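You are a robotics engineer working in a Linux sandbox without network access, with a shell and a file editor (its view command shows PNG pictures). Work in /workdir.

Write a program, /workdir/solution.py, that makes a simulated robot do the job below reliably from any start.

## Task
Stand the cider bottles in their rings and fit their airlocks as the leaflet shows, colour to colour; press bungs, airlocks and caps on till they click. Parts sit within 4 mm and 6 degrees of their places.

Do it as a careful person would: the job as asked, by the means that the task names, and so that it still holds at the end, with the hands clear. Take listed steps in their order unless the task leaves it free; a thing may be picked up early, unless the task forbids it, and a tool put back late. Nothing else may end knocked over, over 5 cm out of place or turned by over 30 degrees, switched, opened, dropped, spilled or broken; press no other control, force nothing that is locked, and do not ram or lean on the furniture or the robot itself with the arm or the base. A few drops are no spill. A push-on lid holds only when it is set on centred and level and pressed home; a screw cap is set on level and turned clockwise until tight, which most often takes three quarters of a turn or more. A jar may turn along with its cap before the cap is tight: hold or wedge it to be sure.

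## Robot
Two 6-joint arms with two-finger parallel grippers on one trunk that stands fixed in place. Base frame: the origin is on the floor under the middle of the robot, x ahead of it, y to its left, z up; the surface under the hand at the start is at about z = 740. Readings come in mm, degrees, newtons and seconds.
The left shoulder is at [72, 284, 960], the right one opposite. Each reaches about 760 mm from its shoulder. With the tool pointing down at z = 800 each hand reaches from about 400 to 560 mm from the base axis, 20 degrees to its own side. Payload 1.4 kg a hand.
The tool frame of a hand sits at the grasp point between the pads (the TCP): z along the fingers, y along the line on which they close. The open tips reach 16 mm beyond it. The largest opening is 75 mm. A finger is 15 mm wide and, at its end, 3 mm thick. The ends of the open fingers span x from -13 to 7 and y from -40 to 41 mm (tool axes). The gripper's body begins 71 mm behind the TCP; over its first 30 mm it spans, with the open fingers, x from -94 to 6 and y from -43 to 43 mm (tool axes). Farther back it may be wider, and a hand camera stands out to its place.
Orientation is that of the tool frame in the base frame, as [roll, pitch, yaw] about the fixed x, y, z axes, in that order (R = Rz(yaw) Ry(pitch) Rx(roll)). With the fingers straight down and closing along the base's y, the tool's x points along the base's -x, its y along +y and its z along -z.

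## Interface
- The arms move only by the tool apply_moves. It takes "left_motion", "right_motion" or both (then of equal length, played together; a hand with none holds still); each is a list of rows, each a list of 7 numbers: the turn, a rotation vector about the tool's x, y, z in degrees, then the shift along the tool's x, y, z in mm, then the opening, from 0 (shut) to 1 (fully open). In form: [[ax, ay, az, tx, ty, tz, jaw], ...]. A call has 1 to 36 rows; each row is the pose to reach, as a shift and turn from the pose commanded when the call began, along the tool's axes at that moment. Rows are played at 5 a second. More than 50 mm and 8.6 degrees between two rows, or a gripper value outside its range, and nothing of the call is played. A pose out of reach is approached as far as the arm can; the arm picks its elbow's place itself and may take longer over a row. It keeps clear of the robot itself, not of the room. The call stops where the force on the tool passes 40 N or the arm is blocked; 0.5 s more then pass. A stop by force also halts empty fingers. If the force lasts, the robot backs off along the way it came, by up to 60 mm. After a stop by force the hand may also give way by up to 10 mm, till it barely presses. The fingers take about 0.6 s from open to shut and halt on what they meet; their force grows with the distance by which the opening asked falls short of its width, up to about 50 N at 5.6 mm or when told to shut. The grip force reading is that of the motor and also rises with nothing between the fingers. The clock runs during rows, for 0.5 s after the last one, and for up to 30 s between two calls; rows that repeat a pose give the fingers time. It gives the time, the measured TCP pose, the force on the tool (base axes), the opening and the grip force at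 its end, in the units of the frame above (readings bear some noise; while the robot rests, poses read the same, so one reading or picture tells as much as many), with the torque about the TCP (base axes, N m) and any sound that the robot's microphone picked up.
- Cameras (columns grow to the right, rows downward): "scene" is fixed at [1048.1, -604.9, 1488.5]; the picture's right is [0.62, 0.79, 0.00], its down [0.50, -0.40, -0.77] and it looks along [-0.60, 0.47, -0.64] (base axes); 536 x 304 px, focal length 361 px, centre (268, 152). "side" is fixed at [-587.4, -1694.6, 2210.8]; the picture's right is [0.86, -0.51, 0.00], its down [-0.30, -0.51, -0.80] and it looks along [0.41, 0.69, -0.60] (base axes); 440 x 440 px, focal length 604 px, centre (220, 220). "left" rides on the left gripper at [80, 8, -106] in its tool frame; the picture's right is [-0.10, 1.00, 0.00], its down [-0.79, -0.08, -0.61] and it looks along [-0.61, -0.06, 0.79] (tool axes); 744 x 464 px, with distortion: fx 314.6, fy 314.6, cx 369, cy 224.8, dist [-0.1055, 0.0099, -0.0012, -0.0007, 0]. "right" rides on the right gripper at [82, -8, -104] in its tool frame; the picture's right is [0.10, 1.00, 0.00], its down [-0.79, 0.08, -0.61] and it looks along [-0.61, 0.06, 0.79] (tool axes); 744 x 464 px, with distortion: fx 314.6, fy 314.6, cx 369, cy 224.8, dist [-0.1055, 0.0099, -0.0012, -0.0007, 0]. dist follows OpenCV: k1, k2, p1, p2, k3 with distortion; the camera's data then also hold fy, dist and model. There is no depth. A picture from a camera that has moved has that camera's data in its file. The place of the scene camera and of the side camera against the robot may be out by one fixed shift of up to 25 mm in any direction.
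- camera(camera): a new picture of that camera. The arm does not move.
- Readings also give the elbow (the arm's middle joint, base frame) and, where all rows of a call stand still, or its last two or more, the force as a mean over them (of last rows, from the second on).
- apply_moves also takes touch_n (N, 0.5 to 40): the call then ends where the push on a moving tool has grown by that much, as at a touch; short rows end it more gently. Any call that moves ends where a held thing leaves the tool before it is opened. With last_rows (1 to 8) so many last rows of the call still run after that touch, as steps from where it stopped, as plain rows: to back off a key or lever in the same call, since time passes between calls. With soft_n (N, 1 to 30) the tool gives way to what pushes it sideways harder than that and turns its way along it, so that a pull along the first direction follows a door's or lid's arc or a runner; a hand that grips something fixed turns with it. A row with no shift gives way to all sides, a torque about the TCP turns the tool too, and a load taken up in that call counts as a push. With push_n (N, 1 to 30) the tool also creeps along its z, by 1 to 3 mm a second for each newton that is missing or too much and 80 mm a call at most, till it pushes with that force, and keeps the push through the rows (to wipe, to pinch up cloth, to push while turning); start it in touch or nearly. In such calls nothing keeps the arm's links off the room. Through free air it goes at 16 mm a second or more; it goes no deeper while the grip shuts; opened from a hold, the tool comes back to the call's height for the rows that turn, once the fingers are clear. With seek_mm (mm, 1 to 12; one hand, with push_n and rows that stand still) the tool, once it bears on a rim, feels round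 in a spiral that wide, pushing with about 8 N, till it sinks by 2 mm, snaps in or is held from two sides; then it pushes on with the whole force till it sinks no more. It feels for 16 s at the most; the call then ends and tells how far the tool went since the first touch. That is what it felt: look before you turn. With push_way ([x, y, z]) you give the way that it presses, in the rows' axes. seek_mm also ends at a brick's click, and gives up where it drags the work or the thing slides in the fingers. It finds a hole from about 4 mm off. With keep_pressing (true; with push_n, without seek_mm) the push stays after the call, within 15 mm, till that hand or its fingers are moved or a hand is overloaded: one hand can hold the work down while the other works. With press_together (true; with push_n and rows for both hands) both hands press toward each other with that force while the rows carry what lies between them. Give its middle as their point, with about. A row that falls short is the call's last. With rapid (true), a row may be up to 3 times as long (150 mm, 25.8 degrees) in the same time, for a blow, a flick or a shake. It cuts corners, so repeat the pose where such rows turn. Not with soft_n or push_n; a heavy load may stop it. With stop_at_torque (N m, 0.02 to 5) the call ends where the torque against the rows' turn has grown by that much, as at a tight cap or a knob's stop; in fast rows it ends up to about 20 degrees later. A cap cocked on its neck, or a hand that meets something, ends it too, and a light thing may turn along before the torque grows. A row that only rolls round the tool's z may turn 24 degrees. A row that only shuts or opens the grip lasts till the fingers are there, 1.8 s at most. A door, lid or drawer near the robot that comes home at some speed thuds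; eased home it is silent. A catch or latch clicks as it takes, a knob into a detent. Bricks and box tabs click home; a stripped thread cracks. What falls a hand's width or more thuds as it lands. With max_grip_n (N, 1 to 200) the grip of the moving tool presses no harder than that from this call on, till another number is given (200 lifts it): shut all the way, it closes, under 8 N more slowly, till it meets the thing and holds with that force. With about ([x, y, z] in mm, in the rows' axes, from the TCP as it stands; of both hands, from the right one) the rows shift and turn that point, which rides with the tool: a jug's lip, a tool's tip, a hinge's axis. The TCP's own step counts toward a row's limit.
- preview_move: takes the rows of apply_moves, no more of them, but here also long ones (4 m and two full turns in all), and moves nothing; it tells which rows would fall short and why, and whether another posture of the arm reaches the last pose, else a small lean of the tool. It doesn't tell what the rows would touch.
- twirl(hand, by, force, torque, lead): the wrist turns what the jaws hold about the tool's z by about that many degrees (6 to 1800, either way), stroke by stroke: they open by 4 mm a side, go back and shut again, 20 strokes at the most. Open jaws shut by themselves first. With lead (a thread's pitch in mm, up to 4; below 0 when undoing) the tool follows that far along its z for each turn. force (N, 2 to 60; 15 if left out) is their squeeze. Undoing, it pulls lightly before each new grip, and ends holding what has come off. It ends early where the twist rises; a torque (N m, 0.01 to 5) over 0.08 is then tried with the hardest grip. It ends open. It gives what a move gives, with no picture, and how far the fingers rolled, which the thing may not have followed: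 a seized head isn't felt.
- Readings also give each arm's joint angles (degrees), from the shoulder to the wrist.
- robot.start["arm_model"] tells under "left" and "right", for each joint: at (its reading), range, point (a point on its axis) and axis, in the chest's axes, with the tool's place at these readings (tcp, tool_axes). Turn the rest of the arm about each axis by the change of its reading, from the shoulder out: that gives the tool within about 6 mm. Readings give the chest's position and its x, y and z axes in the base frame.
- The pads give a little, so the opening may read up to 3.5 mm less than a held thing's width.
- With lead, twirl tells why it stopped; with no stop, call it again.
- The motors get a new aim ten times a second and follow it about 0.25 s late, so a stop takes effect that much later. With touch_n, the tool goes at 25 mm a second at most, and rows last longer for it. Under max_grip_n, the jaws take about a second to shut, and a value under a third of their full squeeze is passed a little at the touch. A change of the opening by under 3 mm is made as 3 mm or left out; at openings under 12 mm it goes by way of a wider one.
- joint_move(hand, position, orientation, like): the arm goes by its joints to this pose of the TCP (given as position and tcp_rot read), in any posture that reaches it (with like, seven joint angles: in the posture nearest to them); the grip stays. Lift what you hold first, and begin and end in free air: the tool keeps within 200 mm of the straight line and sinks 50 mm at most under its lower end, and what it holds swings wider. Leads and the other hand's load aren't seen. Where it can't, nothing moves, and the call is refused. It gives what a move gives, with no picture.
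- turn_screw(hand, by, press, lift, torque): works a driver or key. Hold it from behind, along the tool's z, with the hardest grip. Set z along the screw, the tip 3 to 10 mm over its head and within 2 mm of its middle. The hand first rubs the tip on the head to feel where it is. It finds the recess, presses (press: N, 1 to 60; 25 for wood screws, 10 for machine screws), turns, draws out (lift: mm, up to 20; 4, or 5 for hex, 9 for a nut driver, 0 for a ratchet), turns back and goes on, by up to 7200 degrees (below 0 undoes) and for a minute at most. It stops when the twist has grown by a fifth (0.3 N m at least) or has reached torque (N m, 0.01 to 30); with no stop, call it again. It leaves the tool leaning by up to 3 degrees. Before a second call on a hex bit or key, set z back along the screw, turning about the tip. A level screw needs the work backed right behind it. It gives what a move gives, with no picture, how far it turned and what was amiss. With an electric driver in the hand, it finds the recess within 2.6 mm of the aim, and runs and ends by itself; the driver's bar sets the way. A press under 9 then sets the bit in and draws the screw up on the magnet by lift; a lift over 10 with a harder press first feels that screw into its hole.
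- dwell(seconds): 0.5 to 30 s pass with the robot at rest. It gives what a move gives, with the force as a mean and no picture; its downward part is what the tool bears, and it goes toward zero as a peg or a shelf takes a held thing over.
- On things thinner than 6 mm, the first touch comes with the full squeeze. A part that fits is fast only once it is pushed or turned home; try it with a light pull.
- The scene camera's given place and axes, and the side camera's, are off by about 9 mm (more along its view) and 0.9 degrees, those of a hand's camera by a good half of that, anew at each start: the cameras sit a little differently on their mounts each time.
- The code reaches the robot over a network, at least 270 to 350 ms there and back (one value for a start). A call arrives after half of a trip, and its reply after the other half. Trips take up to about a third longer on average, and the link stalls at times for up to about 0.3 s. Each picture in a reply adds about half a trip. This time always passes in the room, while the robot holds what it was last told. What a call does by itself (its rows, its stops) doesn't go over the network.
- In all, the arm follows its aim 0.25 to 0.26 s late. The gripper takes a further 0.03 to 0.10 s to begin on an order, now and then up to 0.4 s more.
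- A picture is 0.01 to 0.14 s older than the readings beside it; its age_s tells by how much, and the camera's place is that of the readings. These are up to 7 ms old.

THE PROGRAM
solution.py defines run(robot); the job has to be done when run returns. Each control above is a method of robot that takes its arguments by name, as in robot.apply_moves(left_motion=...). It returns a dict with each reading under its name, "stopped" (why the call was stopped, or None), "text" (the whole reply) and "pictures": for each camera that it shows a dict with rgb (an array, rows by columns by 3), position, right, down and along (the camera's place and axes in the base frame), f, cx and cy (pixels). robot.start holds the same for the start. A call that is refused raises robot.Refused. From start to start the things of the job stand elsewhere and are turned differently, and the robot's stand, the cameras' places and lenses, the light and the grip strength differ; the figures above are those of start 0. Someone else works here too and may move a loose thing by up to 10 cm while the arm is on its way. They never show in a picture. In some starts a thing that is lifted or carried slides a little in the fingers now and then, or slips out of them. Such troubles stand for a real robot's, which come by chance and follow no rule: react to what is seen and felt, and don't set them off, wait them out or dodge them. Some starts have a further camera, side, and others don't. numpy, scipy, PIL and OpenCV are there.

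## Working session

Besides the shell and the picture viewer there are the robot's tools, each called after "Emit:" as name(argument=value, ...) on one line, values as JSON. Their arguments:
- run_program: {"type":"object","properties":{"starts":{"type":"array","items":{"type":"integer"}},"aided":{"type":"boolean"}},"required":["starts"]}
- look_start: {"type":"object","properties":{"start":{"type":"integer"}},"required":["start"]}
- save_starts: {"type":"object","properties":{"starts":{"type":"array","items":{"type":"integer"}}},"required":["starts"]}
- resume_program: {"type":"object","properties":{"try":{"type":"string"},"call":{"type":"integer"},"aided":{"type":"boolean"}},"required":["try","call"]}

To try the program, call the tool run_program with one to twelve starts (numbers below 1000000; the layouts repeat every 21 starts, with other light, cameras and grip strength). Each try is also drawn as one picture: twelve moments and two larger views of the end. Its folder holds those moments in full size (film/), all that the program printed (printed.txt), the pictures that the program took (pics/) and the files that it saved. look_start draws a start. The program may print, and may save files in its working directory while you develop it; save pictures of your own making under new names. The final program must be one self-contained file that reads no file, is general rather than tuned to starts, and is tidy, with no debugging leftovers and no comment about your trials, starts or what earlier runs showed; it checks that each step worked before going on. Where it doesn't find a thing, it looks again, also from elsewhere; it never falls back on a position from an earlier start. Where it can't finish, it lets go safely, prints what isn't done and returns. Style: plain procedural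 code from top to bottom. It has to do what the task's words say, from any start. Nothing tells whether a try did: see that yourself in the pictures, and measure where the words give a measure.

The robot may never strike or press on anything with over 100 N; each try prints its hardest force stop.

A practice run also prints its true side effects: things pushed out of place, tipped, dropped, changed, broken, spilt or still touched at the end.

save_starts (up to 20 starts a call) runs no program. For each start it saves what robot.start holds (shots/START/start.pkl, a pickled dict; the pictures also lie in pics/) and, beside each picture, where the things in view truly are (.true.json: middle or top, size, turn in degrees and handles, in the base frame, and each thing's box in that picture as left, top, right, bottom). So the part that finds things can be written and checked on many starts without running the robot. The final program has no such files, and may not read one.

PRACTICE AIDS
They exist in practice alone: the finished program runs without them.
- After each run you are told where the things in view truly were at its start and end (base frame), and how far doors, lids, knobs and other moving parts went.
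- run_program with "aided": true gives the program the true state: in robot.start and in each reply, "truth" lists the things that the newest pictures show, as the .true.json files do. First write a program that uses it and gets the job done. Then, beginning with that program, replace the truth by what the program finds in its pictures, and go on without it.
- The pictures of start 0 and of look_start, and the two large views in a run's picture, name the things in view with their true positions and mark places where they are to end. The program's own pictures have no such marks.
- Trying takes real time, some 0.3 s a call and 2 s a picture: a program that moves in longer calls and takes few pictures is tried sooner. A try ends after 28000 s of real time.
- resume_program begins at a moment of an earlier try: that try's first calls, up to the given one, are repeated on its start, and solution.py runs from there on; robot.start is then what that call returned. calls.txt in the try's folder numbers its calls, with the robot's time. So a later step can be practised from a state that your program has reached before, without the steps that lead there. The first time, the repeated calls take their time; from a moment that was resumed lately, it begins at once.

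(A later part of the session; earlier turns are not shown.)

```bash
cd /workdir; cat src/6_job.py
```

```text
# ---------------------------------------------------------------- taking and putting down

def pick(thing, grasp):
    """Take a thing up, checking by eye that it is still there and by touch that it is held."""
    arm = grasp.arm
    planned = goal = compose(ground_frame(thing.pose), grasp.tool)
    arm.jaw = grasp.width / 75
    travel(arm, (goal[0] + STANDOFF * way_back(goal[1], thing.kind), goal[1]))
    for back in (22, 0):
        loosen(thing, [1, 1, 0, 0, 0, 0])
        view = look(arm, thing)
        if not thing.seen and (back or outline(view, thing, thing.pose).share > 0.5):
            forget(thing)
            raise Setback("it is not where it was")
        goal = compose(ground_frame(thing.pose), grasp.tool)
        if norm(goal[0] - planned[0]) > 10 or norm(angles(goal[1].T @ planned[1])) > 10:
            raise Setback("it has moved")
        if freedom(joints_for(arm, *goal)) < 1:
            raise Setback("it is barely in reach")
        way = [(goal[0] + short * way_back(goal[1], thing.kind), goal[1]) for short in (back, 0, 11)]
        if min(room_at(arm, pose, grasp.width, thing) for pose in way) < -2:
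            raise Setback("something is in the way")
        glide(arm, way[0])
    settle(arm, goal, 0.9, 4)
    miss = compose(invert(tool_pose(arm)), goal)[0]
    if norm(miss) > 5:
        raise Setback("the fingers did not get round it")
    set_jaws(arm, 0, max_grip_n=HOLD[thing.kind][2])
    if not (-8 if thing.kind == "bung" else -4) < arm.width - grasp.girth < 5:
        set_jaws(arm, grasp.width)
        raise Setback("the fingers missed it")
    assume(thing, (grasp.held[0] + miss * [1, 0, 1], grasp.held[1]), [1, 0.7, 1, 1.5, 3, 1.5], arm)
    thing.squash = np.clip(1 - (arm.width + 1.5) / grasp.girth, 0, 0.15) * (thing.kind == "bung")
    arm.load, arm.burden = thing, BOTTLE_WEIGHT * (thing.kind == "bottle")
    thing.seat, thing.nudge, thing.propped = None, 0.0, False
    glide(arm, (goal[0] + 35 * Z, goal[1]), 6)
    check_load(arm)


def lose_load(arm):
    """Note that the held part has gone: into its seat if it was right above it, else to somewhere below."""
    thing, seat = arm.load, seat_for(arm.load)
    if norm((foot_of(arm) - seat.pose[0])[:2]) < 10:
        set_on(thing, seat)
    else:
        forget(thing)
    arm.load, arm.burden, arm.trim = None, 0.0, np.zeros(6)


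def check_load(arm):
    if arm.width < 6:
        lose_load(arm)
        raise Setback("it slipped from the fingers")
    loosen(arm.load, [0.3, 0.1, 0.3, 0.3, 0.7, 0.3])


def carrying(arm, foot, axis, R):
    """The tool pose, turned about as R, at which the held thing has this foot and axis."""
    return holding(arm.load.pose, foot, aligning(R @ arm.load.pose[1][:, 2], axis) @ R)


def let_go(arm, sigma):
    """Open the fingers where the held thing is and draw back, from a bottle's belly till they no longer flank it."""
    thing, (p, R) = arm.load, tool_pose(arm)
    assume(thing, compose((p, R), thing.pose), sigma)
    if arm.burden:
        arm.burden, arm.trim = 0.0, np.zeros(6)
        glide(arm, (p, R))
    arm.load, shut = None, arm.width
    set_jaws(arm, shut + 20)
    if arm.width < shut + 6:  # the fingertips are caught inside a rim
        set_jaws(arm, shut)
        glide(arm, (p + 8 * Z, R), 4)
        set_jaws(arm, shut + 20)
    glide(arm, (p + (70 * way_back(R) if shut > 50 else 30 * way_back(R, thing.kind)), R))


def foot_of(arm):
    return compose(tool_pose(arm), arm.load.pose)[0]


def drag(arm, pose, pull):
    """Bear down lightly at this tool pose and keep that up along the pull."""
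    p, R = pose
    way = [p + 4 * Z, p, p, p] + [p + pull * share for share in eased(14)] + [p + pull] * 2
    forces = np.r_[0, 0.3, 0.7, np.ones(len(way) - 3)] * DRAGGING_PUSH
    commands = [command_for(arm, (point, R)) for point in way]
    play(arm, [q + force * bearing(arm, q, point) for q, force, point in zip(commands, forces, way)])


def tip_over(arm, pose, axis):
    """Drag a cap on edge towards its open side: it swivels in the eased grip and drops the right way up."""
    pull = -TIPPING_PULL * unit(axis * [1, 1, 0]) - 4 * Z
    set_jaws(arm, 0, max_grip_n=TIPPING_GRIP)
    drag(arm, pose, pull)
    glide(arm, (pose[0] + pull, pose[1]))
    set_jaws(arm, 0, max_grip_n=HOLD["cap"][2])


def put_down(arm, keep_clear=None):
    """Put the held thing on the table where it is easy to take again."""
    thing = arm.load
    look(arm, thing)
    (foot, attitude), rest, R = resting_place(arm, thing, next_base(thing), future(thing.kind, thing), keep_clear)
    travel(arm, carrying(arm, foot + 25 * Z, attitude[:, 2], R))
    check_load(arm)
    look(arm, thing)
    above = carrying(arm, foot + 6 * Z, attitude[:, 2], R)
    glide(arm, above)
    settle(arm, above, 1.5)
    down, fall = carrying(arm, foot - 0.8 * Z, attitude[:, 2], R), between(attitude[:, 2], rest[1][:, 2])
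    if fall > 60:
        tip_over(arm, down, attitude[:, 2])
    else:
        glide(arm, down, 3)
    let_go(arm, [1] * 6)
    thing.laid_ready, spread = thing.kind != "bottle", 3 + min(fall, 30) / 6
    assume(thing, rest, [spread, spread, 0.4, 0.3, 0.3, 0] if is_standing(rest) else [spread, spread, 1, 2, 2, 5])
    if fall > 60:
        look(arm, thing)


def tow(thing, arm, pose, pull):
    """Drag a part closer with the shut fingertips resting on it."""
    (p, R), planned = pose, thing.pose[0]
    arm.jaw = 0.6
    travel(arm, (p + 45 * way_back(R), R))
    loosen(thing, [1, 1, 0, 0, 0, 0])
    look(arm, thing)
    if not thing.seen:
        forget(thing)
        raise Setback("it is not where it was")
    if norm(thing.pose[0] - planned) > 10:
        raise Setback("it has moved")
    p, arm.jaw = p + thing.pose[0] - planned, 0.0
    glide(arm, (p + 12 * Z, R))
    settle(arm, (p + 12 * Z, R), 2)
    drag(arm, (p, R), pull)
    play(arm, [command_for(arm, (p + pull + Z * up, R)) for up in (0, 10, 25, 40)])
    set_jaws(arm, 45)
    assume(thing, moved(thing.pose, np.r_[pull, 0 * X]), [5, 5, 0.4, 0.3, 0.3, 0 if is_standing(thing.pose) else 10])
    look(arm, thing)
    if not thing.seen:
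        forget(thing)
    elif norm(thing.pose[0] - planned) < 15:
        raise Setback("it did not come along")


def relay(thing, keep_clear=None, depth=0):
    """Bring a thing to a handier place, first taking away what is in the way."""
    for planner in (any_grasp, towing):
        way = planner(thing, scene(thing))
        if way and planner is towing:
            return tow(thing, *way)
        if way:
            pick(thing, way)
            return put_down(way.arm, keep_clear)
        others = sorted((other for other in loose_things() if other is not thing and other.pose),
                        key=lambda other: norm(middle_of(other) - middle_of(thing)))[:7]
        if depth < 2 and planner(thing, scene(thing, *others)):
            for other in others[::-1]:
                rest = [kept for kept in others if kept is not other]
                if planner(thing, scene(thing, *rest)):
                    others = rest
            return relay(min(others, key=lambda other: any_grasp(other, scene(other)) is None), thing, depth + 1)
    thing.nudge = min(thing.nudge + 1.5, 7.5)
    if thing.failures % 2:
        forget(thing)
    raise Setback("no hand can get at it")


# ---------------------------------------------------------------- fitting

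# Where to try a seat's mouth, one after another: so far beyond and to the left of where it is seen.
DODGES = ((0, 0), (1.5, 0), (-1.5, 0), (3, 0), (-3, 0), (-0.8, 1.3), (-0.8, -1.3), (0.8, 1.3), (0.8, -1.3), (0, 0),
          (-3, 1.5), (-3, -1.5), (3, 1.5), (3, -1.5))
LEAD = {"bottle": 0, "bung": 0.7, "airlock": -0.7, "float": 1.6, "cap": -0.3}  # how much farther off a held part looks
PROUD = {"bottle": 9, "bung": 6, "airlock": 8, "float": 5, "cap": 4.5}         # how high it may stay once it is in


def loose_things():
    return [thing for thing in world.things if thing.kind in STEPS and not thing.seat]


def seat_for(thing):
    """The ring or bottle on which a part belongs."""
    if thing.kind == "float":
        return next(the("bottle", colour) for colour in COLOURS if "float" not in the("bottle", colour).stack)
    return the("ring" if thing.kind == "bottle" else "bottle", thing.colour)


def next_base(thing):
    return the("ring", seat_for(thing).colour).pose[0]


def future(kind, thing):
    """The solids that a part of this kind may have to keep clear of when its turn comes."""
    solids = scene(*[other for other in world.things if other.kind in STEPS])
    for colour in COLOURS:
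        stack = STEPS[:STEPS.index(kind) + (colour != seat_for(thing).colour)]
        solids += solids_of(the("bottle", colour), STACK_SPARE, the("ring", colour).pose, stack) if stack else []
    return solids


def set_on(thing, seat):
    thing.seat, lean = seat, LEAN[thing.kind]
    assume(thing, (on_axis(seat, SEAT[thing.kind]), np.eye(3)), [1.5, 1.5, 1, lean, lean, 0])


def check_seated(view, thing):
    """Make sure that a picture shows a part straight on its seat."""
    if not thing.seen and not find_askew(view, thing):
        forget(thing)
        raise Setback("it is not on its seat")
    if norm(thing.pose[0] - on_axis(thing.seat, SEAT[thing.kind])) > 6 or between(thing.pose[1][:, 2], Z) > 12:
        thing.seat = None
        raise Setback("it sits askew")


def seek(thing):
    """Look for a part: on its seat, if it was last seen there, and then on the table."""
    seat, kind, last_seen = seat_for(thing), thing.kind, thing.last_seen
    due = kind == "bottle" or seat.fitted and STEPS[len(seat.stack)] == kind != "float"
    if due and last_seen is not None and norm((last_seen - seat.pose[0])[:2]) < 60:
        thing.lost, spot = False, on_axis(seat, SEAT[kind] + LENGTH[kind] / 2)
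        for swing in (0, 50):
            view = look_at(spot, heading(spot - nearest_arm(spot).base) + swing, seat)
            set_on(thing, seat)
            mark_hidden(view)
            if find_askew(view, thing):
                return
            thing.pose = thing.seat = None
    search(thing)


def take_aim(arm, seat, R):
    """Hover over a seat till the picture shows the held part straight above it."""
    height = MOUTH[arm.load.kind] + HOVER
    for _ in range(3):
        over = carrying(arm, on_axis(seat, height), Z, R)
        if room_at(arm, over, arm.width) < 0:
            raise Setback("it lies badly in the fingers")
        glide(arm, over)
        check_load(arm)
        stood = seat.pose[0]
        look(arm, arm.load, seat)
        if norm(seat.pose[0] - stood) > 8:
            raise Setback("its seat has moved")
        if norm(carrying(arm, on_axis(seat, height), Z, R)[0] - over[0]) < 3:
            break
    if not arm.load.seen:
        raise Setback("the held part is not seen")


def dip(arm, mouth, R):
    """Lower the held part straight into a mouth, a little way."""
    close = carrying(arm, mouth + 4 * Z, Z, R)
    glide(arm, close, 5)
    settle(arm, close, 1.0 if arm.load.kind == "float" else 0.6, 5)
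    play(arm, [command_for(arm, carrying(arm, mouth - Z * depth, Z, R)) for depth in (0.5, 5)])


def hook_on(arm, mouth, R):
    """Hook the near edge of the held cap over a rim, draw it up against the cup and swing it down."""
    ahead = level(heading(R[:, 1]) - 90)
    steps = ((-4, 9, 1), (-4, 1.5, 1), (-1, 1.2, 1), (2, 1, 1), (2, 0, 0.7), (2, -1.5, 0.4), (1.5, -3, 0.1), (1, -5, 0))
    poses = [carrying(arm, mouth + forth * ahead + up * Z, Z - ahead * share * np.tan(np.radians(HOOK)), R)
             for forth, up, share in steps]
    glide(arm, poses[0], 5)
    glide(arm, poses[1], 4)
    settle(arm, poses[1], 0.8)
    play(arm, [command_for(arm, pose) for pose in poses[2:]])


def sink(arm, seat, R, dodge):
    """Lower a part that has entered its seat all the way; tells whether it went down, and straight."""
    thing, height = arm.load, RELEASE[arm.load.kind]
    if thing.kind == "float":  # the fingertips have to stay out of the cup
        height = max(height, MOUTH["float"] + 8 - ((FINGER_EDGE - thing.pose[0]) @ thing.pose[1][:, 2]).min())
    goal = on_axis(seat, height)
    glide(arm, carrying(arm, goal - Z + dodge, Z, R), 3)
    if thing.kind != "float":
        loosen(thing, [1.5, 0.3, 1.5, 1, 4, 1])
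        look(arm, thing, seat)
    foot, attitude = compose(tool_pose(arm), thing.pose)
    if (foot - goal)[2] < PROUD[thing.kind] and between(attitude[:, 2], Z) < 8:
        return True
    glide(arm, moved(tool_pose(arm), np.r_[12 * Z, 0 * X]), 4)
    return False


def insert(arm, seat):
    """Set the held part on its seat, aiming by eye and feeling round where it lands on the rim."""
    thing = arm.load
    kind = thing.kind
    look(arm, thing)
    way = fitting(arm, kind, thing.pose, seat.pose[0], scene(), 2)
    if way is None:
        raise Setback("it lies badly in the fingers")
    R = way[1]
    ahead, left = level(heading(R[:, 1]) - np.array([90, 0]))
    travel(arm, carrying(arm, on_axis(seat, MOUTH[kind] + HOVER) - 30 * ahead, Z, R))
    check_load(arm)
    loosen(seat, [0.7, 0.7, 0, 0, 0, 0])
    view = look(arm, thing, seat)
    missed = not seat.seen and kind != "bottle" and outline(view, seat, seat.pose).share > 0.5
    for count, (forth, across) in enumerate(DODGES):
        take_aim(arm, seat, R)
        if count == 0 and missed and not seat.seen:
            raise Setback("its bottle is not seen")
        if room_at(arm, carrying(arm, on_axis(seat, RELEASE[kind]), Z, R), GIRTH[kind] + 20) < -3:
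            raise Setback("it lies badly in the fingers")
        dodge = (forth * ahead + across * left) * (1.5 if kind in ("bottle", "float") else 1) + LEAD[kind] * ahead
        mouth = on_axis(seat, MOUTH[kind]) + dodge
        (hook_on if kind == "cap" and count % 4 != 3 else dip)(arm, mouth, R)
        if (mouth - foot_of(arm))[2] > (3.3 if kind == "float" else 2) and sink(arm, seat, R, dodge / 2):
            let_go(arm, [1] * 6)
            return set_on(thing, seat)
        loosen(thing, [0.2, 0, 0.2, 0, 2, 0])
    thing.ends_known = kind != "float"
    raise Setback("it does not go in")


def push_until_click(arm, lever):
    """Push down ever harder at this point of the tool, holding it steady sideways, then ease off."""
    clicks, start, (p, R) = world.clicks, arm.command, arm.reading
    point = p + R @ lever
    J = jacobian(arm, read_joints(arm), point)
    push, steer = bearing(arm, read_joints(arm), point), np.zeros(6)
    for force in np.arange(3, 43, 3):
        play(arm, [start + push * (force - 1.5) + steer, start + push * force + steer])
        if world.clicks > clicks:
            break
        now = arm.reading
        drift = np.r_[(point - now[0] - now[1] @ lever) * [1, 1, 0], angles(R @ now[1].T) / 2]
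        steer += 0.7 * np.linalg.lstsq(J, drift, rcond=None)[0]
    play(arm, [start + (arm.command - start) * share for share in np.linspace(0.9, 0, 8)])
    return world.clicks > clicks


def press(thing, handy):
    """Press a part that sits on its stack till it clicks."""
    kind, bottle = thing.kind, thing.seat
    arm, (p, R), width = pressing(kind, bottle.pose[0], scene(thing, bottle), handy)
    offset = p - bottle.pose[0] - Z * SEAT[kind]
    arm.jaw = width / 75
    travel(arm, (p + Z * PRESS_GAP[kind], R))
    check_seated(look(arm, thing, bottle), thing)
    lean = aligning(Z, thing.pose[1][:, 2])
    goal = compose((thing.pose[0], lean), (offset + Z * 4 * (kind != "airlock"), R))
    glide(arm, goal, 6)
    settle(arm, goal, 1.0)
    if kind == "airlock":
        set_jaws(arm, 0, max_grip_n=35)
    glide(arm, (on_axis(bottle, SEAT[kind]) + offset, R), 2)
    clicked = push_until_click(arm, R.T @ (Z * PRESS[kind][0] - offset))
    if kind == "airlock":
        set_jaws(arm, width)
    glide(arm, (p + Z * PRESS_GAP[kind], R))
    loosen(bottle, [0.7, 0.7, 0, 0, 0, 0])
    if not clicked:
        raise Setback("no click")


def confirm(thing, arm):
    """Make sure that a part which has been set on its seat is home, and count it to its stack."""
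    if thing.kind in PRESS:
        press(thing, arm)
    elif thing.kind == "bottle":
        check_seated(look(arm, thing), thing)
    else:
        cup = on_axis(thing.seat, MOUTH["float"])
        views = (look_at(cup, heading(cup - arm.base) + swing, thing.seat) for swing in (0, 50))
        if not any(thing.seat.seen and shows_float(view, thing.seat) for view in views):
            forget(thing)
            raise Setback("it is not in its cup")
    if thing.kind != "bottle":
        thing.seat.stack.append(thing.kind)
        thing.pose = None
    thing.fitted = True


# ---------------------------------------------------------------- the job

def endangered():
    """A loose part that would be hard to get at once the bottles and their fittings stand in its way."""
    for thing in loose_things():
        if thing.pose and thing.failures < 4 and norm(thing.pose[0] - thing.safe_at) > 5:
            later = any_grasp(thing, future(thing.kind, thing))
            now = later and later.cost > 6 and any_grasp(thing, scene(thing))
            if not later or (now and now.cost < later.cost - 3):
                return thing
            thing.safe_at = thing.pose[0]


def advance(thing):
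    """Take the next step with this part."""
    if thing.seat:
        return confirm(thing, min(world.arms, key=lambda arm: arm.parked))
    if not thing.pose:
        return seek(thing)
    seat, solids = seat_for(thing), scene(thing)
    grasp = first_reachable(thing, direct_grasps(thing, thing.pose, seat.pose[0], solids, solids), solids)
    if not grasp:
        thing.failures += thing.laid_ready
        return relay(thing)
    fallen = is_fallen_bottle(thing, thing.pose)
    pick(thing, grasp)
    return put_down(grasp.arm) if fallen else insert(grasp.arm, seat)


def recover():
    """After a setback, note what has left the fingers and lift the working hand clear."""
    for arm in world.arms:
        if not arm.parked:
            if arm.load and arm.width < 6:
                lose_load(arm)
            if not arm.load and arm.jaw == 0:
                set_jaws(arm, arm.width + 20)
            p, R = tool_pose(arm)
            if arm.load or room_at(arm, (p, R), arm.width) < 15:
                glide(arm, (p + 30 * way_back(R), R))
            arm.trim = np.zeros(6)
            if norm(forward(arm, arm.command)[0] - forward(arm, command_for(arm, tool_pose(arm)))[0]) > 6:
                take_up_rest(arm)


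def attempt(step, thing):
    """Do a step with a thing; a setback counts against that thing."""
    try:
        step(thing)
    except (Setback, world.robot.Refused) as setback:
        print(f"{thing.colour} {thing.kind}: {setback}")
        thing.failures += 1
        try:
            recover()
        except (Setback, world.robot.Refused) as setback:
            print(f"drawing back: {setback}")


def next_part(kind):
    """The part of this kind to go on with: one that is under way or laid ready, else the one farthest off."""
    parts = [thing for thing in world.things if thing.kind == kind and not thing.fitted]
    return min(parts, default=None, key=lambda thing: (
        not thing.seat, thing.failures // 2, thing.pose is None, not thing.laid_ready,
        -min(norm((thing.pose[0] - arm.base)[:2]) for arm in world.arms) if thing.pose else 0))


def do_step(kind):
    """Fit all three parts of one kind; tells whether that worked."""
    for _ in range(80):
        thing = next_part(kind)
        if thing is None or thing.failures > 10:
            return thing is None
        held = [arm.load for arm in world.arms if arm.load]
        lost = [part for part in loose_things() if part.lost and not part.pose]
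        unsure = [part for part in loose_things() if part.pose and not part.ends_known]
        if held:
            attempt(lambda part: put_down(part.holder), held[0])
        elif thing.seat:
            attempt(advance, thing)
        elif lost:
            attempt(seek, lost[0])
        elif unsure:
            attempt(inspect, unsure[0])
        elif risky := endangered():
            attempt(relay, risky)
        else:
            attempt(advance, thing)
    return False


def run(robot):
    new_world(robot)
    try:
        survey()
        all(do_step(kind) for kind in STEPS)
        for arm in world.arms:
            if arm.load:
                attempt(lambda part: put_down(part.holder), arm.load)
            park(arm)
    except (Setback, robot.Refused) as setback:
        print(f"Stopped: {setback}")
    undone = [f"{thing.colour} {thing.kind}" for thing in world.things if thing.kind in STEPS and not thing.fitted]
    print("Not fitted: " + ", ".join(undone) if undone else "All three bottles are fitted.")
```

```bash
cd /workdir; cat stress_flip3.py; cat mk.sh; cat dev.py; cat tr.sh; for r in runs/062_*; do echo $r; grep "DRAGGED\|FLIP" $r/trace.txt | cut -c1-200; done
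```

```text
# ======== practice only: turn each cap over and back, without fitting anything
_ends0, _tip0, _drag0 = ends_agree, tip_over, drag
_n = [0]
def drag(arm, pose, pull):
    _drag0(arm, pose, pull)
    if arm.load:
        snapshot(arm); t = arm.load; _say("   DRAGGED grip", TIPPING_GRIP, "f", world.reply[arm.name + "_finger_force"], "off", (tool_pose(arm)[0] - pose[0] - pull).round(1), "tilt", place_of(arm, pose)[3:5].round(), _truth(t)[-5:])
def _right(thing, n=3):
    for _ in range(n):
        if thing.holder: attempt(lambda part: put_down(part.holder), thing)
        elif not thing.pose: return
        elif thing.pose[1][2, 2] > 0.75: return
        else: attempt(relay, thing)
def do_step(kind):
    global ends_agree, TIPPING_GRIP
    for thing in [t for t in world.things if t.kind == "cap" and t.pose]:
        ends_agree = lambda v, t, p: 0 if t is thing else _ends0(v, t, p); _say("STRESS flip"); TIPPING_GRIP = 5
        thing.pose = resting("cap", np.r_[thing.pose[0][:2], TABLE], 0, 180)
        _right(thing)
        ends_agree = _ends0; _say("STRESS flipped", _truth(thing)); n = thing.failures; thing.failures = 0
        if not thing.holder: forget(thing); attempt(seek, thing)
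        _say("STRESS found", _truth(thing)); was = thing.pose and round(thing.pose[1][2, 2], 1)
        _n[0] += 1; TIPPING_GRIP = (5, 12, 8)[_n[0] % 3]
        _right(thing, 1)
        print("FLIP", TIPPING_GRIP, n, was, thing.failures, _truth(thing)[-28:])
    return False
_CAP[:] = [600, 30]
#!/bin/bash
cd /workdir; cat src/[0-9]_*.py > solution.py; [ "$1" = final ] || cat dev.py "$@" >> solution.py; python -c "import ast;ast.parse(open('solution.py').read())"


# ======== development wrapper
import pickle as _pk, time as _time, traceback as _tb
_LOG, _TRACE = [], []
def _truth(thing):
    T = [t for t in (world.reply.get("truth") or []) if t["name"].split()[-1] == thing.kind and (thing.colour in ("white", "yellow") or t["name"].startswith(thing.colour))]
    if not T: return ""
    pose = compose(tool_pose(thing.holder), thing.pose) if thing.holder else thing.pose
    if pose is None: return " true%s" % [t["centre"] for t in T]
    c = middle_of(thing, pose); t = min(T, key=lambda t: norm(np.array(t["centre"]) - c))
    return " est%s t%.0f err%s t%s" % (c.round(1), between(pose[1][:, 2], Z), (c - t["centre"]).round(1), t["tilt"])
def _say(*a): _TRACE.append("%3d %6.1f " % (len(_LOG), world.reply["t"]) + " ".join(map(str, a)))
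def _name(t): return t.kind[:3] + "-" + t.colour[0] if hasattr(t, "kind") else t.name if hasattr(t, "name") else ""
_ask = ask
_CAP = [1150, 16]
def ask(control, **kw):
    if len(_LOG) >= _CAP[0] or sum("PRINT" in x for x in _TRACE) > _CAP[1]: raise KeyError("dev cap")
    reply = _ask(control, **kw)
    r = dict(reply); world.reply = {**world.reply, **r}
    r["pictures"] = {k: dict(p, rgb=cv2.imencode(".png", np.ascontiguousarray(p["rgb"]), [cv2.IMWRITE_PNG_COMPRESSION, 1])[1]) for k, p in (r.get("pictures") or {}).items()}
    _LOG.append((kw, r))
    if r.get("heard") or r.get("stopped"): _say("   HEARD/STOP", r.get("heard"), r.get("stopped"))
    return reply
def _wrap(name, after=None):
    f = globals()[name]
    def g(*a, **k):
        if not after: _say(name, *[_name(x) for x in a], (a[1].arm.name[0], place_of(a[1].arm, compose(ground_frame(a[0].pose), a[1].tool)).round().tolist(), a[1].girth) if name == "pick" else "")
        r = f(*a, **k)
        if after: _say("  ", name, after(r, *a))
        return r
    globals()[name] = g
for _n in ("inspect", "tow", "pick", "put_down", "insert", "press", "search", "recover", "survey"): _wrap(_n)
_hollow = shows_hollow
def shows_hollow(view, thing, pose, end):
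    r = _hollow(view, thing, pose, end)
    if thing.kind == "cap" and r > 0 and thing.pose and norm(thing.pose[0] - pose[0]) < 6 and norm(world.cov[slots(thing), slots(thing)].diagonal()[:2]) < 100: _say("     open", _name(thing), end)
    return r
_fits = {}
_fit = fit
def fit(view, thing, reach=None):
    m = _fit(view, thing, reach); _fits[thing.slot] = m; return m
def _m(t): m = t.seen or _fits.get(t.slot); return "[%.2f n%d s%.1f]" % (m.score, m.count, m.surprise) if m else "[none]"
_wrap("look", lambda r, arm, *w: " | ".join(_name(t) + ("" if t.seen else " UNSEEN") + _m(t) + _truth(t) for t in w))
_wrap("settle", lambda r, arm, pose, *a: "miss%s trim%s" % ((tool_pose(arm)[0] - pose[0]).round(1), arm.trim.round(1)))
for _n in ("dip", "hook_on"): _wrap(_n, lambda r, arm, mouth, R: "%s %s" % ((mouth - foot_of(arm))[2] > 2, (foot_of(arm) - mouth).round(1)))
_wrap("sink", lambda r, *a: r); _wrap("find_slid", lambda r, v, t: "%s %s" % (r and round(r.score, 2), _truth(t)))
_wrap("shows_float", lambda r, v, b: "%s %s" % (r, sample(v.rgb, project(v, on_axis(b, 221) + np.outer([4, 0], unit((b.pose[0] - v.camera[0]) * [1, 1, 0])) - np.outer([0, 25], Z))).round().tolist())); _wrap("find_askew", lambda r, v, t: "%s %s" % (bool(r), _truth(t)))
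_wrap("set_jaws", lambda r, arm, *a: "w%.1f f%.1f" % (arm.width, world.reply[arm.name + "_finger_force"]))
_wrap("push_until_click", lambda r, *a: r)
_wrap("locate", lambda r, t, *a: "%s %s %s" % (_name(t), r and round(r.score, 2), _truth(t)))
_print = print
def print(*a): _say("PRINT", *a); _print(*[str(x)[:110] for x in a])
_run = run
def run(robot):
    t0 = _time.process_time(); np.set_printoptions(suppress=True, linewidth=200)
    start = dict(robot.start, pictures={k: dict(p, rgb=None) for k, p in robot.start["pictures"].items()}); world.reply = robot.start
    try: _run(robot)
    except Exception: _print(_tb.format_exc()[-900:] if 'dev cap' not in _tb.format_exc()[-30:] else 'DEV CAP')
    _print("calls %d pics %d t %.0f cpu %.0f" % (len(_LOG), sum("camera" in k for k, _ in _LOG), world.reply["t"], _time.process_time() - t0))
    open("trace.txt", "w").write("\n".join(_TRACE) + "\n"); _pk.dump((start, _LOG), open("log.pkl", "wb"))
#!/bin/bash
# tr.sh RUNDIRPREFIX from to
awk -v a=$2 -v b=$3 '$1>=a && $1<=b' /workdir/runs/$1*/trace.txt | sed -E 's/ est\[[^]]*\]//g; s/ +/ /g; s/\[ /[/g; s/\. / /g' | cut -c1-170
runs/062_start165022
 87  232.5    DRAGGED grip 5 f 6.4 off [-2.5  1.2 -5.3] tilt [ 40. -31.]  t169
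113  290.9    DRAGGED grip 12 f 13.6 off [ 5.4 -4.4  2.6] tilt [ 40. -31.] ] t92
118  297.8 PRINT FLIP 12 0 -1.0 0 ] t180 err[3.1 4.  0.1] t180
138  351.2    DRAGGED grip 5 f 6.5 off [-3.7  1.9  3.1] tilt [ -0. -29.] ] t91
158  391.2    DRAGGED grip 5 f 8.1 off [ 9.4 -3.2  2.1] tilt [-0. 16.] ] t56
167  406.6 PRINT FLIP 8 0 1.0 0 9] t0 err[ 0.5  0.5 -0.1] t0
199  488.1    DRAGGED grip 5 f 7.3 off [ 1.2 -1.1 -0.8] tilt [ 58. -31.]  t136
227  550.1    DRAGGED grip 5 f 6.7 off [ 1.2 -4.5  0.5] tilt [ 59. -31.] ] t89
232  556.9 PRINT FLIP 5 0 -1.0 0  t91 err[ 3.2  1.7 -1.4] t90
runs/062_start363642
 64  176.2    DRAGGED grip 5 f 3.7 off [ 0.8 -1.1 -4.1] tilt [-79. -30.]  t158
 93  247.6 PRINT FLIP 12 1 -1.0 1  t97 err[ 0.5  2.  -1. ] t90
142  367.5    DRAGGED grip 5 f 6.7 off [ 2.6 -2.3  1.2] tilt [ 99. -29.]  t129
162  438.3 PRINT FLIP 8 3 -1.0 1 
178  478.3    DRAGGED grip 5 f 7.3 off [ 4.4 -0.6  3. ] tilt [41. 54.] 
204  536.2    DRAGGED grip 5 f 7.4 off [ 4.6 -0.8  1.9] tilt [43. 54.] 
209  543.2 PRINT FLIP 5 0 -1.0 0 
runs/062_start389179
 57  136.0    DRAGGED grip 5 f 6.4 off [-6.5 -2.2  3.9] tilt [-98. -30.] ] t82
 88  223.9    DRAGGED grip 12 f 11.8 off [ 1.3 -3.9  2.3] tilt [ 59. -31.] ] t90
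 93  230.6 PRINT FLIP 12 0 -1.0 0 180 err[-6.2  1.3  0. ] t180
111  279.1    DRAGGED grip 5 f 8.6 off [-1.7 -0.9  4. ] tilt [-39. -28.] ] t80
138  341.3    DRAGGED grip 8 f 10.2 off [-0.6  3.1  1.9] tilt [-59. -31.] ] t88
143  348.0 PRINT FLIP 8 0 -1.0 0  t87 err[-0.6  0.1 -0.9] t88
163  400.0    DRAGGED grip 5 f 6.0 off [ 0.6 -1.4  1.8] tilt [ 59. -28.] ] t98
190  462.4    DRAGGED grip 5 f 6.3 off [ 0.3 -4.1  3.2] tilt [ 58. -31.] ] t87
195  469.1 PRINT FLIP 5 0 -1.0 0 180 err[-4.7  0.8 -0. ] t180
runs/062_start810206
 53  129.9    DRAGGED grip 5 f 4.9 off [-1.8  0.5 -0.3] tilt [-59. -29.]  t123
 82  212.3    DRAGGED grip 12 f 14.7 off [-0.9 -4.3  2.4] tilt [ 58. -30.] ] t94
 87  218.8 PRINT FLIP 12 0 -1.0 0  t0 err[-3.8  1.4 -0.2] t180
107  270.9    DRAGGED grip 5 f 7.1 off [-15.8   2.7  11.8] tilt [-38. -28.] ] t85
132  326.3    DRAGGED grip 8 f 7.5 off [-6.1  0.7  4.8] tilt [ 59. -31.] ] t70
137  332.7 PRINT FLIP 8 0 -1.0 0  t0 err[41.   5.2  0. ] t180
156  382.2    DRAGGED grip 5 f 5.7 off [ 0.6 -0.4 -0.4] tilt [ 78. -28.]  t135
181  436.4    DRAGGED grip 5 f 8.1 off [-2.  -3.9  1.9] tilt [ 58. -30.] ] t85
186  442.9 PRINT FLIP 5 0 -1.0 0  t91 err[-3.4 -1.2 -0.3] t90
```

```bash
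cd /workdir; cat src/3_find.py
```

```text
# ---------------------------------------------------------------- finding things

# For each kind: the height of the middle of its colour, and the least area of it (mm2) worth a try.
PATCH = {"ring": (15, 1500), "bottle": (50, 900), "bung": (18, 450), "cap": (10, 550), "airlock": (17, 600),
         "float": (30, 150), "rack": (25, 4000)}
LIKELY, PLAIN, SURE = 0.2, 0.35, 0.8  # support for a pose: from a glimpse, from a plain view, from several


def behind_leaflet(points):
    """Whether points lie in the shadow that the leaflet casts away from the robot."""
    (centre, R), half = world.leaflet
    depth, across, _ = ((points - centre) @ R + [half[0], 0, 0]).T
    return (depth > 0) & (np.abs(across) < half[1] + np.minimum(depth, 65))


def in_workspace(kind, point):
    """Whether a thing of the job may be at this point: within reach, near the others, and before the leaflet."""
    if world.table is not None and norm((world.table - point)[:, :2]).min() > (280 if kind == "bottle" else 170):
        return False
    if world.leaflet and behind_leaflet(point):
        return False
    reach = min(norm((point - arm.base)[:2]) for arm in world.arms)
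    return reach < 790 and (point[0] > 130 or abs(point[1]) > 450)


def paleness(view):
    """How much bluer than its surroundings each pixel is: white things stand out from wood."""
    if "white" not in view.tints:
        blue = view.rgb[..., 2]
        view.tints["white"] = packed(blue / (cv2.medianBlur(blue.copy(), 61) + 8.0) - 1)
    return unpacked(view.tints["white"])


def seeds(view, thing, explained):
    """Middles of the patches of a thing's colour that no known thing explains."""
    tint = paleness(view) if thing.colour == "white" else unpacked(view.tints[thing.colour])
    faintest = {"white": 0.04, "yellow": 0.085}.get(thing.colour, 0.17)
    mask = (tint > faintest) & (explained == 0) & (view.behind_hand == 0)
    if thing.colour == "white" and world.leaflet and mask.any():  # a float before the leaflet would merge with it
        mask[mask] = ~behind_leaflet(cast(view, np.argwhere(mask)[:, ::-1], TABLE - 8))
    mask = cv2.morphologyEx(mask.astype(np.uint8), cv2.MORPH_OPEN, np.ones((2, 2) if thing.kind == "ring" else (3, 3)))
    height, area = PATCH[thing.kind]
    height += TRAY if thing.kind == "ring" else TABLE
    found = []
    for contour in cv2.findContours(mask, cv2.RETR_EXTERNAL, cv2.CHAIN_APPROX_NONE)[0]:
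        if len(contour) < 12:
            continue
        corner = contour[:, 0].min(0) - 1
        patch = np.zeros(contour[:, 0].max(0)[::-1] - corner[::-1] + 2, np.uint8)
        cv2.fillPoly(patch, [contour - corner], 1)
        middle = np.argwhere(patch).mean(0)[::-1] + corner
        centre = cast(view, middle, height)[0]
        scale = view.lens["f"] / norm(centre - view.camera[0])
        size = patch.sum() / scale ** 2
        smallest = area * (0.25 if thing.kind in ("bung", "cap") else 0.7)
        if size < smallest or (thing.colour == "white" and size > 4000) or not in_workspace(thing.kind, centre):
            continue
        found.append(centre)
        if size > 3 * area and thing.kind in ("bung", "cap", "airlock", "float"):
            depth = cv2.distanceTransform(patch, cv2.DIST_L2, 3)
            for _ in range(4):
                _, deepest, _, at = cv2.minMaxLoc(depth)
                point = cast(view, at + corner, height)[0]
                if deepest > 0.4 * RADIUS[thing.kind] * scale and norm(point - centre) > 14:
                    found.append(point)
                cv2.circle(depth, at, int(28 * scale), 0, -1)
    return found


def resting_spread(kind):
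    """How exactly a thing rests in its usual way: shifts (mm) and turns (degrees); airlocks may lie on other parts."""
    return {"rack": [200, 200, 0.5, 0.2, 0.2, 30], "airlock": [200, 200, 3, 6, 6, 30]}.get(
        kind, [200, 200, 0.4, 0.3, 0.3, 0])


def resting_poses(thing, seed, eye):
    """Poses, with their spread, in which a thing seen here may rest; once work has begun it may have fallen."""
    kind, ground = thing.kind, np.r_[seed[:2], TRAY if thing.kind == "ring" else TABLE]
    begun, leans = world.table is not None, [0] * (kind != "airlock")
    if kind == "rack":
        return [(resting(kind, ground, yaw, 0), resting_spread(kind)) for yaw in range(0, 180, 12)]
    leans += [180] * (begun and kind in UPSIDE_DOWN)
    poses = [(resting(kind, ground, 0, lean), resting_spread("cap")) for lean in leans]
    for lean in FALLEN.get(kind, ()) if begun or kind == "airlock" else ():
        low = ground + (seed - eye) * [1, 1, 0] * (TABLE + RADIUS[kind] - seed[2]) / (seed - eye)[2]
        off_centre = {"airlock": 11, "bottle": -17}.get(kind, 0)
        spread = resting_spread(kind) if kind == "airlock" else [200, 200, 0.8, 2.5, 2.5, 30]
        poses += [(resting(kind, low + level(yaw) * off_centre, yaw, lean), spread) for yaw in range(0, 360, 24)]
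    if thing.propped:  # on the tray, the rack or another part
        rise = np.r_[(eye - seed) * 10 / (eye - seed)[2], 0 * X]
        return [(moved(pose, rise), np.maximum(spread, [0, 0, 9, 7, 7, 0])) for pose, spread in poses]
    return poses


def is_clear(thing, pose):
    """No other loose thing is known to be at this very place."""
    return all(other is thing or not other.pose or other.holder or other.kind == "ring"
               or norm(middle_of(other) - middle_of(thing, pose)) > (32 if other.kind == "bottle" else 16)
               for other in world.things)


def middle_of(thing, pose=None):
    p, R = pose or thing.pose
    return p + R[:, 2] * LENGTH.get(thing.kind, 30) / 2


def on_axis(thing, height):
    return thing.pose[0] + thing.pose[1][:, 2] * height


def is_fallen_bottle(thing, pose):
    return thing.kind == "bottle" and not is_standing(pose)


def remember():
    return world.cov.copy(), [arm.errors.copy() for arm in world.arms], [thing.pose for thing in world.things]


def restore(memory):
    world.cov = memory[0].copy()
    for arm, errors in zip(world.arms, memory[1]):
        arm.errors = errors.copy()
    for thing, pose in zip(world.things, memory[2]):
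        thing.pose = pose


def candidates(view, thing, near=None):
    """Poses in which a thing would explain an unexplained patch of its colour, the best first."""
    def may_be_at(point):
        return in_workspace(thing.kind, point) and (near is None or norm((point - near)[:2]) < 150)

    explained = np.zeros_like(view.behind_hand)
    for other in world.things:
        if other.pose and other is not thing and not other.holder:
            paint_thing(explained, view, other)
    tries, found, memory = [], [], remember()
    for seed in seeds(view, thing, cv2.dilate(explained, np.ones((3, 3)))):
        if may_be_at(seed):
            reach = 20 * view.lens["f"] / norm(seed - view.camera[0])
            lines = [(outline(view, thing, pose), pose, sigma)
                     for pose, sigma in resting_poses(thing, seed, view.camera[0])]
            ranked = [(best_shift(view, thing.colour, line, reach)[1], pose, sigma, reach)
                      for line, pose, sigma in lines if line.share > 0.35 and len(line.points) >= 10]
            tries += sorted(ranked, key=lambda t: -t[0])[:5]
    for _, pose, sigma, reach in sorted(tries, key=lambda t: -t[0])[:10]:
        assume(thing, pose, sigma)
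        match = fit(view, thing, reach)
        if (match and match.score > 0.65 and match.line.share > 0.35 and match.surprise < 4
                and may_be_at(middle_of(thing, match.pose)) and is_clear(thing, match.pose)
                and looks_right(view, thing, match) and (thing.colour != "white" or shines_white(view, thing, match))):
            found.append((match, pose, sigma))
        restore(memory)
    return sorted(found, key=lambda f: -f[0].score * f[0].line.share - 0.05 * f[1][1][2, 2])


def track(view, thing, least=0.5):
    """Match a known thing where it is expected; the farther off a match lies, the better it has to be."""
    match = fit(view, thing)
    if (match and match.score > least and match.count >= 10 and match.surprise < min(4.5, 10 * match.score - 2.5)
            and (thing.holder or len(thing.stack) > 1 or looks_right(view, thing, match))):
        absorb(view, match)
        return match


def study(view, least=0.5):
    """Update all things that a picture shows, and note their matches."""
    let_play(view.arm, view.q)
    place_camera(view)
    mark_hidden(view)
    for thing in world.things:
        thing.seen = track(view, thing, least) if thing.pose and thing.holder in (None, view.arm) else None


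def support(thing, views):
    """How strongly these pictures speak for the thing's pose (above 0) or against it."""
    total = 0.0
    for view in views:
        place_camera(view)
        share = outline(view, thing, thing.pose).share
        if share > 0.3:
            match = track(view, thing)
            total += share * ((match.score ** 2 if match else 0) - 0.3)
    return total


def locate(thing, views, near=None, least=LIKELY):
    """Find a thing afresh: of all poses that some picture suggests, take the one that most pictures bear out."""
    thing.pose = thing.holder = None
    for view in views:
        place_camera(view)
        mark_hidden(view)
    memory, tried, best = remember(), [], (least, None, None)
    for view in views:
        place_camera(view)
        for match, pose, sigma in candidates(view, thing, near):
            if all(norm(match.pose[0] - p) > 5 for p in tried):
                tried.append(match.pose[0])
                assume(thing, pose, sigma)
                absorb(view, match)
                total = match.line.share * (match.score ** 2 - 0.3)
                total += support(thing, [other for other in views if other is not view])
                best = max(best, (total * (1 + 0.1 * thing.pose[1][2, 2]), remember(), match), key=lambda b: b[0])
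                restore(memory)
                place_camera(view)
        if best[0] > 4:
            break
    restore(best[1] or memory)
    thing.ends_known = True
    if best[2] and world.table is not None and (thing.kind == "float" or is_fallen_bottle(thing, thing.pose)):
        thing.ends_known = any(track(view, thing) and ends_agree(view, thing, thing.pose) > 0 for view in views)
        if not thing.ends_known and thing.pose[1][2, 2] < -0.75:  # in doubt, a float that stands is the right way up
            thing.pose = swung(thing.pose, middle_of(thing), 180 * Y)
    return best[2]


def locate_missing(views, least):
    for thing in world.things:
        if not thing.pose:
            locate(thing, views, least=least)


def refit(view, thing, poses, sigma, least, allowed=lambda pose: True):
    """Fit a thing from each of these poses and keep the best match, if its score is good enough."""
    memory, best = remember(), (least, None, None)
    for pose in poses:
        assume(thing, pose, sigma, thing.holder)
        match = fit(view, thing)
        if (match and match.score > best[0] and match.surprise < 4 and allowed(match.pose)
                and looks_right(view, thing, match)):
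            absorb(view, match)
            best = match.score, remember(), match
        restore(memory)
        place_camera(view)
    restore(best[1] or memory)
    place_camera(view)
    return best[2]


def swung(pose, pivot, lean):
    """A pose turned by this rotation vector about a point."""
    return pivot + turn(lean) @ (pose[0] - pivot), turn(lean) @ pose[1]


def find_askew(view, thing):
    """Find a part that has come to sit askew on its seat, where it reaches hardly lower than when it is home."""
    pivot, floor = on_axis(thing, min(LENGTH[thing.kind] / 2, 13)), on_axis(thing.seat, SEAT[thing.kind])[2] - 6
    leans = [0 * X, *(22 * level(np.arange(0, 360, 60.0)))]
    return refit(view, thing, [moved(swung(thing.pose, pivot, lean), np.r_[4 * Z, 0 * X]) for lean in leans],
                 [5, 5, 4, 10, 10, 0], 0.7, lambda pose: pose[0][2] + lowest(thing.kind, pose[1]) > floor)


def find_slid(view, thing):
    """Find a held part that has slid or swung in the fingers."""
    def facing(pose):
        return np.sign(pose[1][:, 2] @ (view.camera[0] - middle_of(thing, pose)))

    # A squat part has the same outline from above and from below: take it that the same end faces the camera.
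    end, squat = facing(pose_in(view, thing)), thing.kind in ("bung", "cap")
    poses = [moved(swung(thing.pose, HOLD[thing.kind][1] * Z, Y * lean), np.r_[thing.pose[1][:, 2] * slide, 0 * X])
             for lean, slide in ((0, 0), (-15, 0), (15, 0), (-30, 0), (30, 0), (0, -9), (0, 9))]
    return refit(view, thing, poses, [4, 1, 4, 3, 8, 3], thing.seen.score + 0.12 if thing.seen else 0.6,
                 lambda pose: not squat or facing(pose) == end)


def find_better(view, thing):
    """Find a pose of a loose part that suits the picture clearly better than its present match."""
    memory, ends_known = remember(), thing.ends_known
    match = locate(thing, [view], middle_of(thing))
    if match and match.score > thing.seen.score + 0.12:
        return match
    restore(memory)
    thing.ends_known = ends_known
    place_camera(view)
    mark_hidden(view)
    return None


def shows_float(view, bottle):
    """Whether the white top of a float shows in a stack's cup."""
    top = on_axis(bottle, SEAT["float"] + LENGTH["float"])
    away = unit((top - view.camera[0]) * [1, 1, 0])
    rgb = sample(view.rgb, project(view, top + 4 * away + lathe((0, 2), (0, 4))))
    return (rgb.min(1) / (rgb.max(1) + 1) > 0.72).mean() > 0.5


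def find_leaflet(views):
    """The standing leaflet as a leaning box (pose, half sizes), from its bottom edge; None if no picture shows it."""
    edges = []
    for view in views:
        place_camera(view)
        pale = (paleness(view) > 0.07) & (view.behind_hand == 0) & (view.owner == 0)
        pale = cv2.morphologyEx(pale.astype(np.uint8), cv2.MORPH_OPEN, np.ones((2, 2)))
        for contour in cv2.findContours(pale, cv2.RETR_EXTERNAL, cv2.CHAIN_APPROX_SIMPLE)[0]:
            corners = cast(view, cv2.approxPolyDP(contour, 2, True), TABLE)
            for a, b in zip(corners, np.roll(corners, 1, 0)):
                middle, back = (a + b) / 2, unit(np.cross(Z, a - b))
                faces_robot = back @ unit(middle * [1, 1, 0]) > 0.7 and 550 < norm(middle[:2]) < 950
                if 60 < norm(a - b) < 460 and faces_robot and ((corners - middle) @ back).max() > 100:
                    edges.append((a, b, back))
    ends = np.reshape([edge[:2] for edge in edges], (-1, 2, 3))
    lines = [ends[np.abs((ends - a) @ back).max(1) < 10] for a, _, back in edges]
    line = max(lines, key=lambda runs: norm(runs[:, 0] - runs[:, 1]).sum(), default=ends)
    along = (line[:, 0] - line[:, 1]).sum(0)
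    if norm(along) < 300:
        return None
    R, middle = turn(Z * (heading(along) + 90)) @ turn(Y * 18), line.mean((0, 1))
    across = (line - middle) @ R[:, 1]
    centre = middle + R @ [50, (across.min() + across.max()) / 2, 140]
    return (centre, R), np.array([50, max(np.ptp(across) / 2, 210), 160])


def sketch(views, memory):
    """Place bungs and caps by their plainest outlines; gives how well all pictures then agree, and that state."""
    restore(memory)
    plain = [thing for thing in world.things if thing.kind in ("bung", "cap")]
    for view in views:
        study(view, 0.8)
        for thing in plain:
            for match, pose, sigma in [] if thing.pose else candidates(view, thing)[:1]:
                if match.score > 0.85 and match.line.share > 0.9:
                    assume(thing, pose, sigma)
                    absorb(view, match)
    return sum(support(thing, views) for thing in plain if thing.pose), remember()


def map_table(views):
    """Calibrate both arms on their survey pictures and find all things in them."""
    for arm in world.arms:
        calibrate_on_fingers(arm, [view for view in views if view.arm is arm])
    memory, blank = remember(), world.cov.copy()
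    restore(max((sketch(order, memory) for order in (views, views[::-1])), key=lambda result: result[0])[1])
    for thing in world.things:
        if thing.pose is None or support(thing, views) < 1:
            locate(thing, views, least=SURE)
    world.cov = blank
    for thing in world.things:
        if thing.pose:
            assume(thing, thing.pose, np.minimum(resting_spread(thing.kind), 4))
    for view in views:
        study(view)
    world.leaflet = find_leaflet(views)
```

```bash
cd /workdir; grep -n "PRINT" runs/062_start363642/trace.txt | cut -c1-260; grep -l "robot's body" runs/*/printed.txt | wc -l; grep -h "body" runs/0[4-6]*/printed.txt | cut -c1-200 | sort | uniq -c | sort -rn | head; grep -l "body" runs/0[3-6]*/printed.txt
```

```text
30: 52  139.2 PRINT red cap: out of reach
32: 53  140.2 PRINT drawing back: out of reach
65: 92  246.5 PRINT red cap: out of reach
67: 93  247.6 PRINT drawing back: out of reach
68: 93  247.6 PRINT FLIP 12 1 -1.0 1  t97 err[ 0.5  2.  -1. ] t90
82:120  315.8 PRINT green cap: out of reach
84:121  316.9 PRINT drawing back: out of reach
92:131  341.8 PRINT green cap: out of reach
94:132  343.0 PRINT drawing back: out of reach
105:146  374.1 PRINT green cap: out of reach
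107:147  375.2 PRINT drawing back: out of reach
119:162  438.3 PRINT green cap: it has moved
121:162  438.3 PRINT FLIP 8 3 -1.0 1 
168:209  543.2 PRINT FLIP 5 0 -1.0 0 
169:211  550.1 PRINT Not fitted: red bottle, green bottle, blue bottle, red bung, green bung, blue bung, red cap, green cap, blue cap, red airlock, green airlock, blue airlock, white float, white float, white float
1
```

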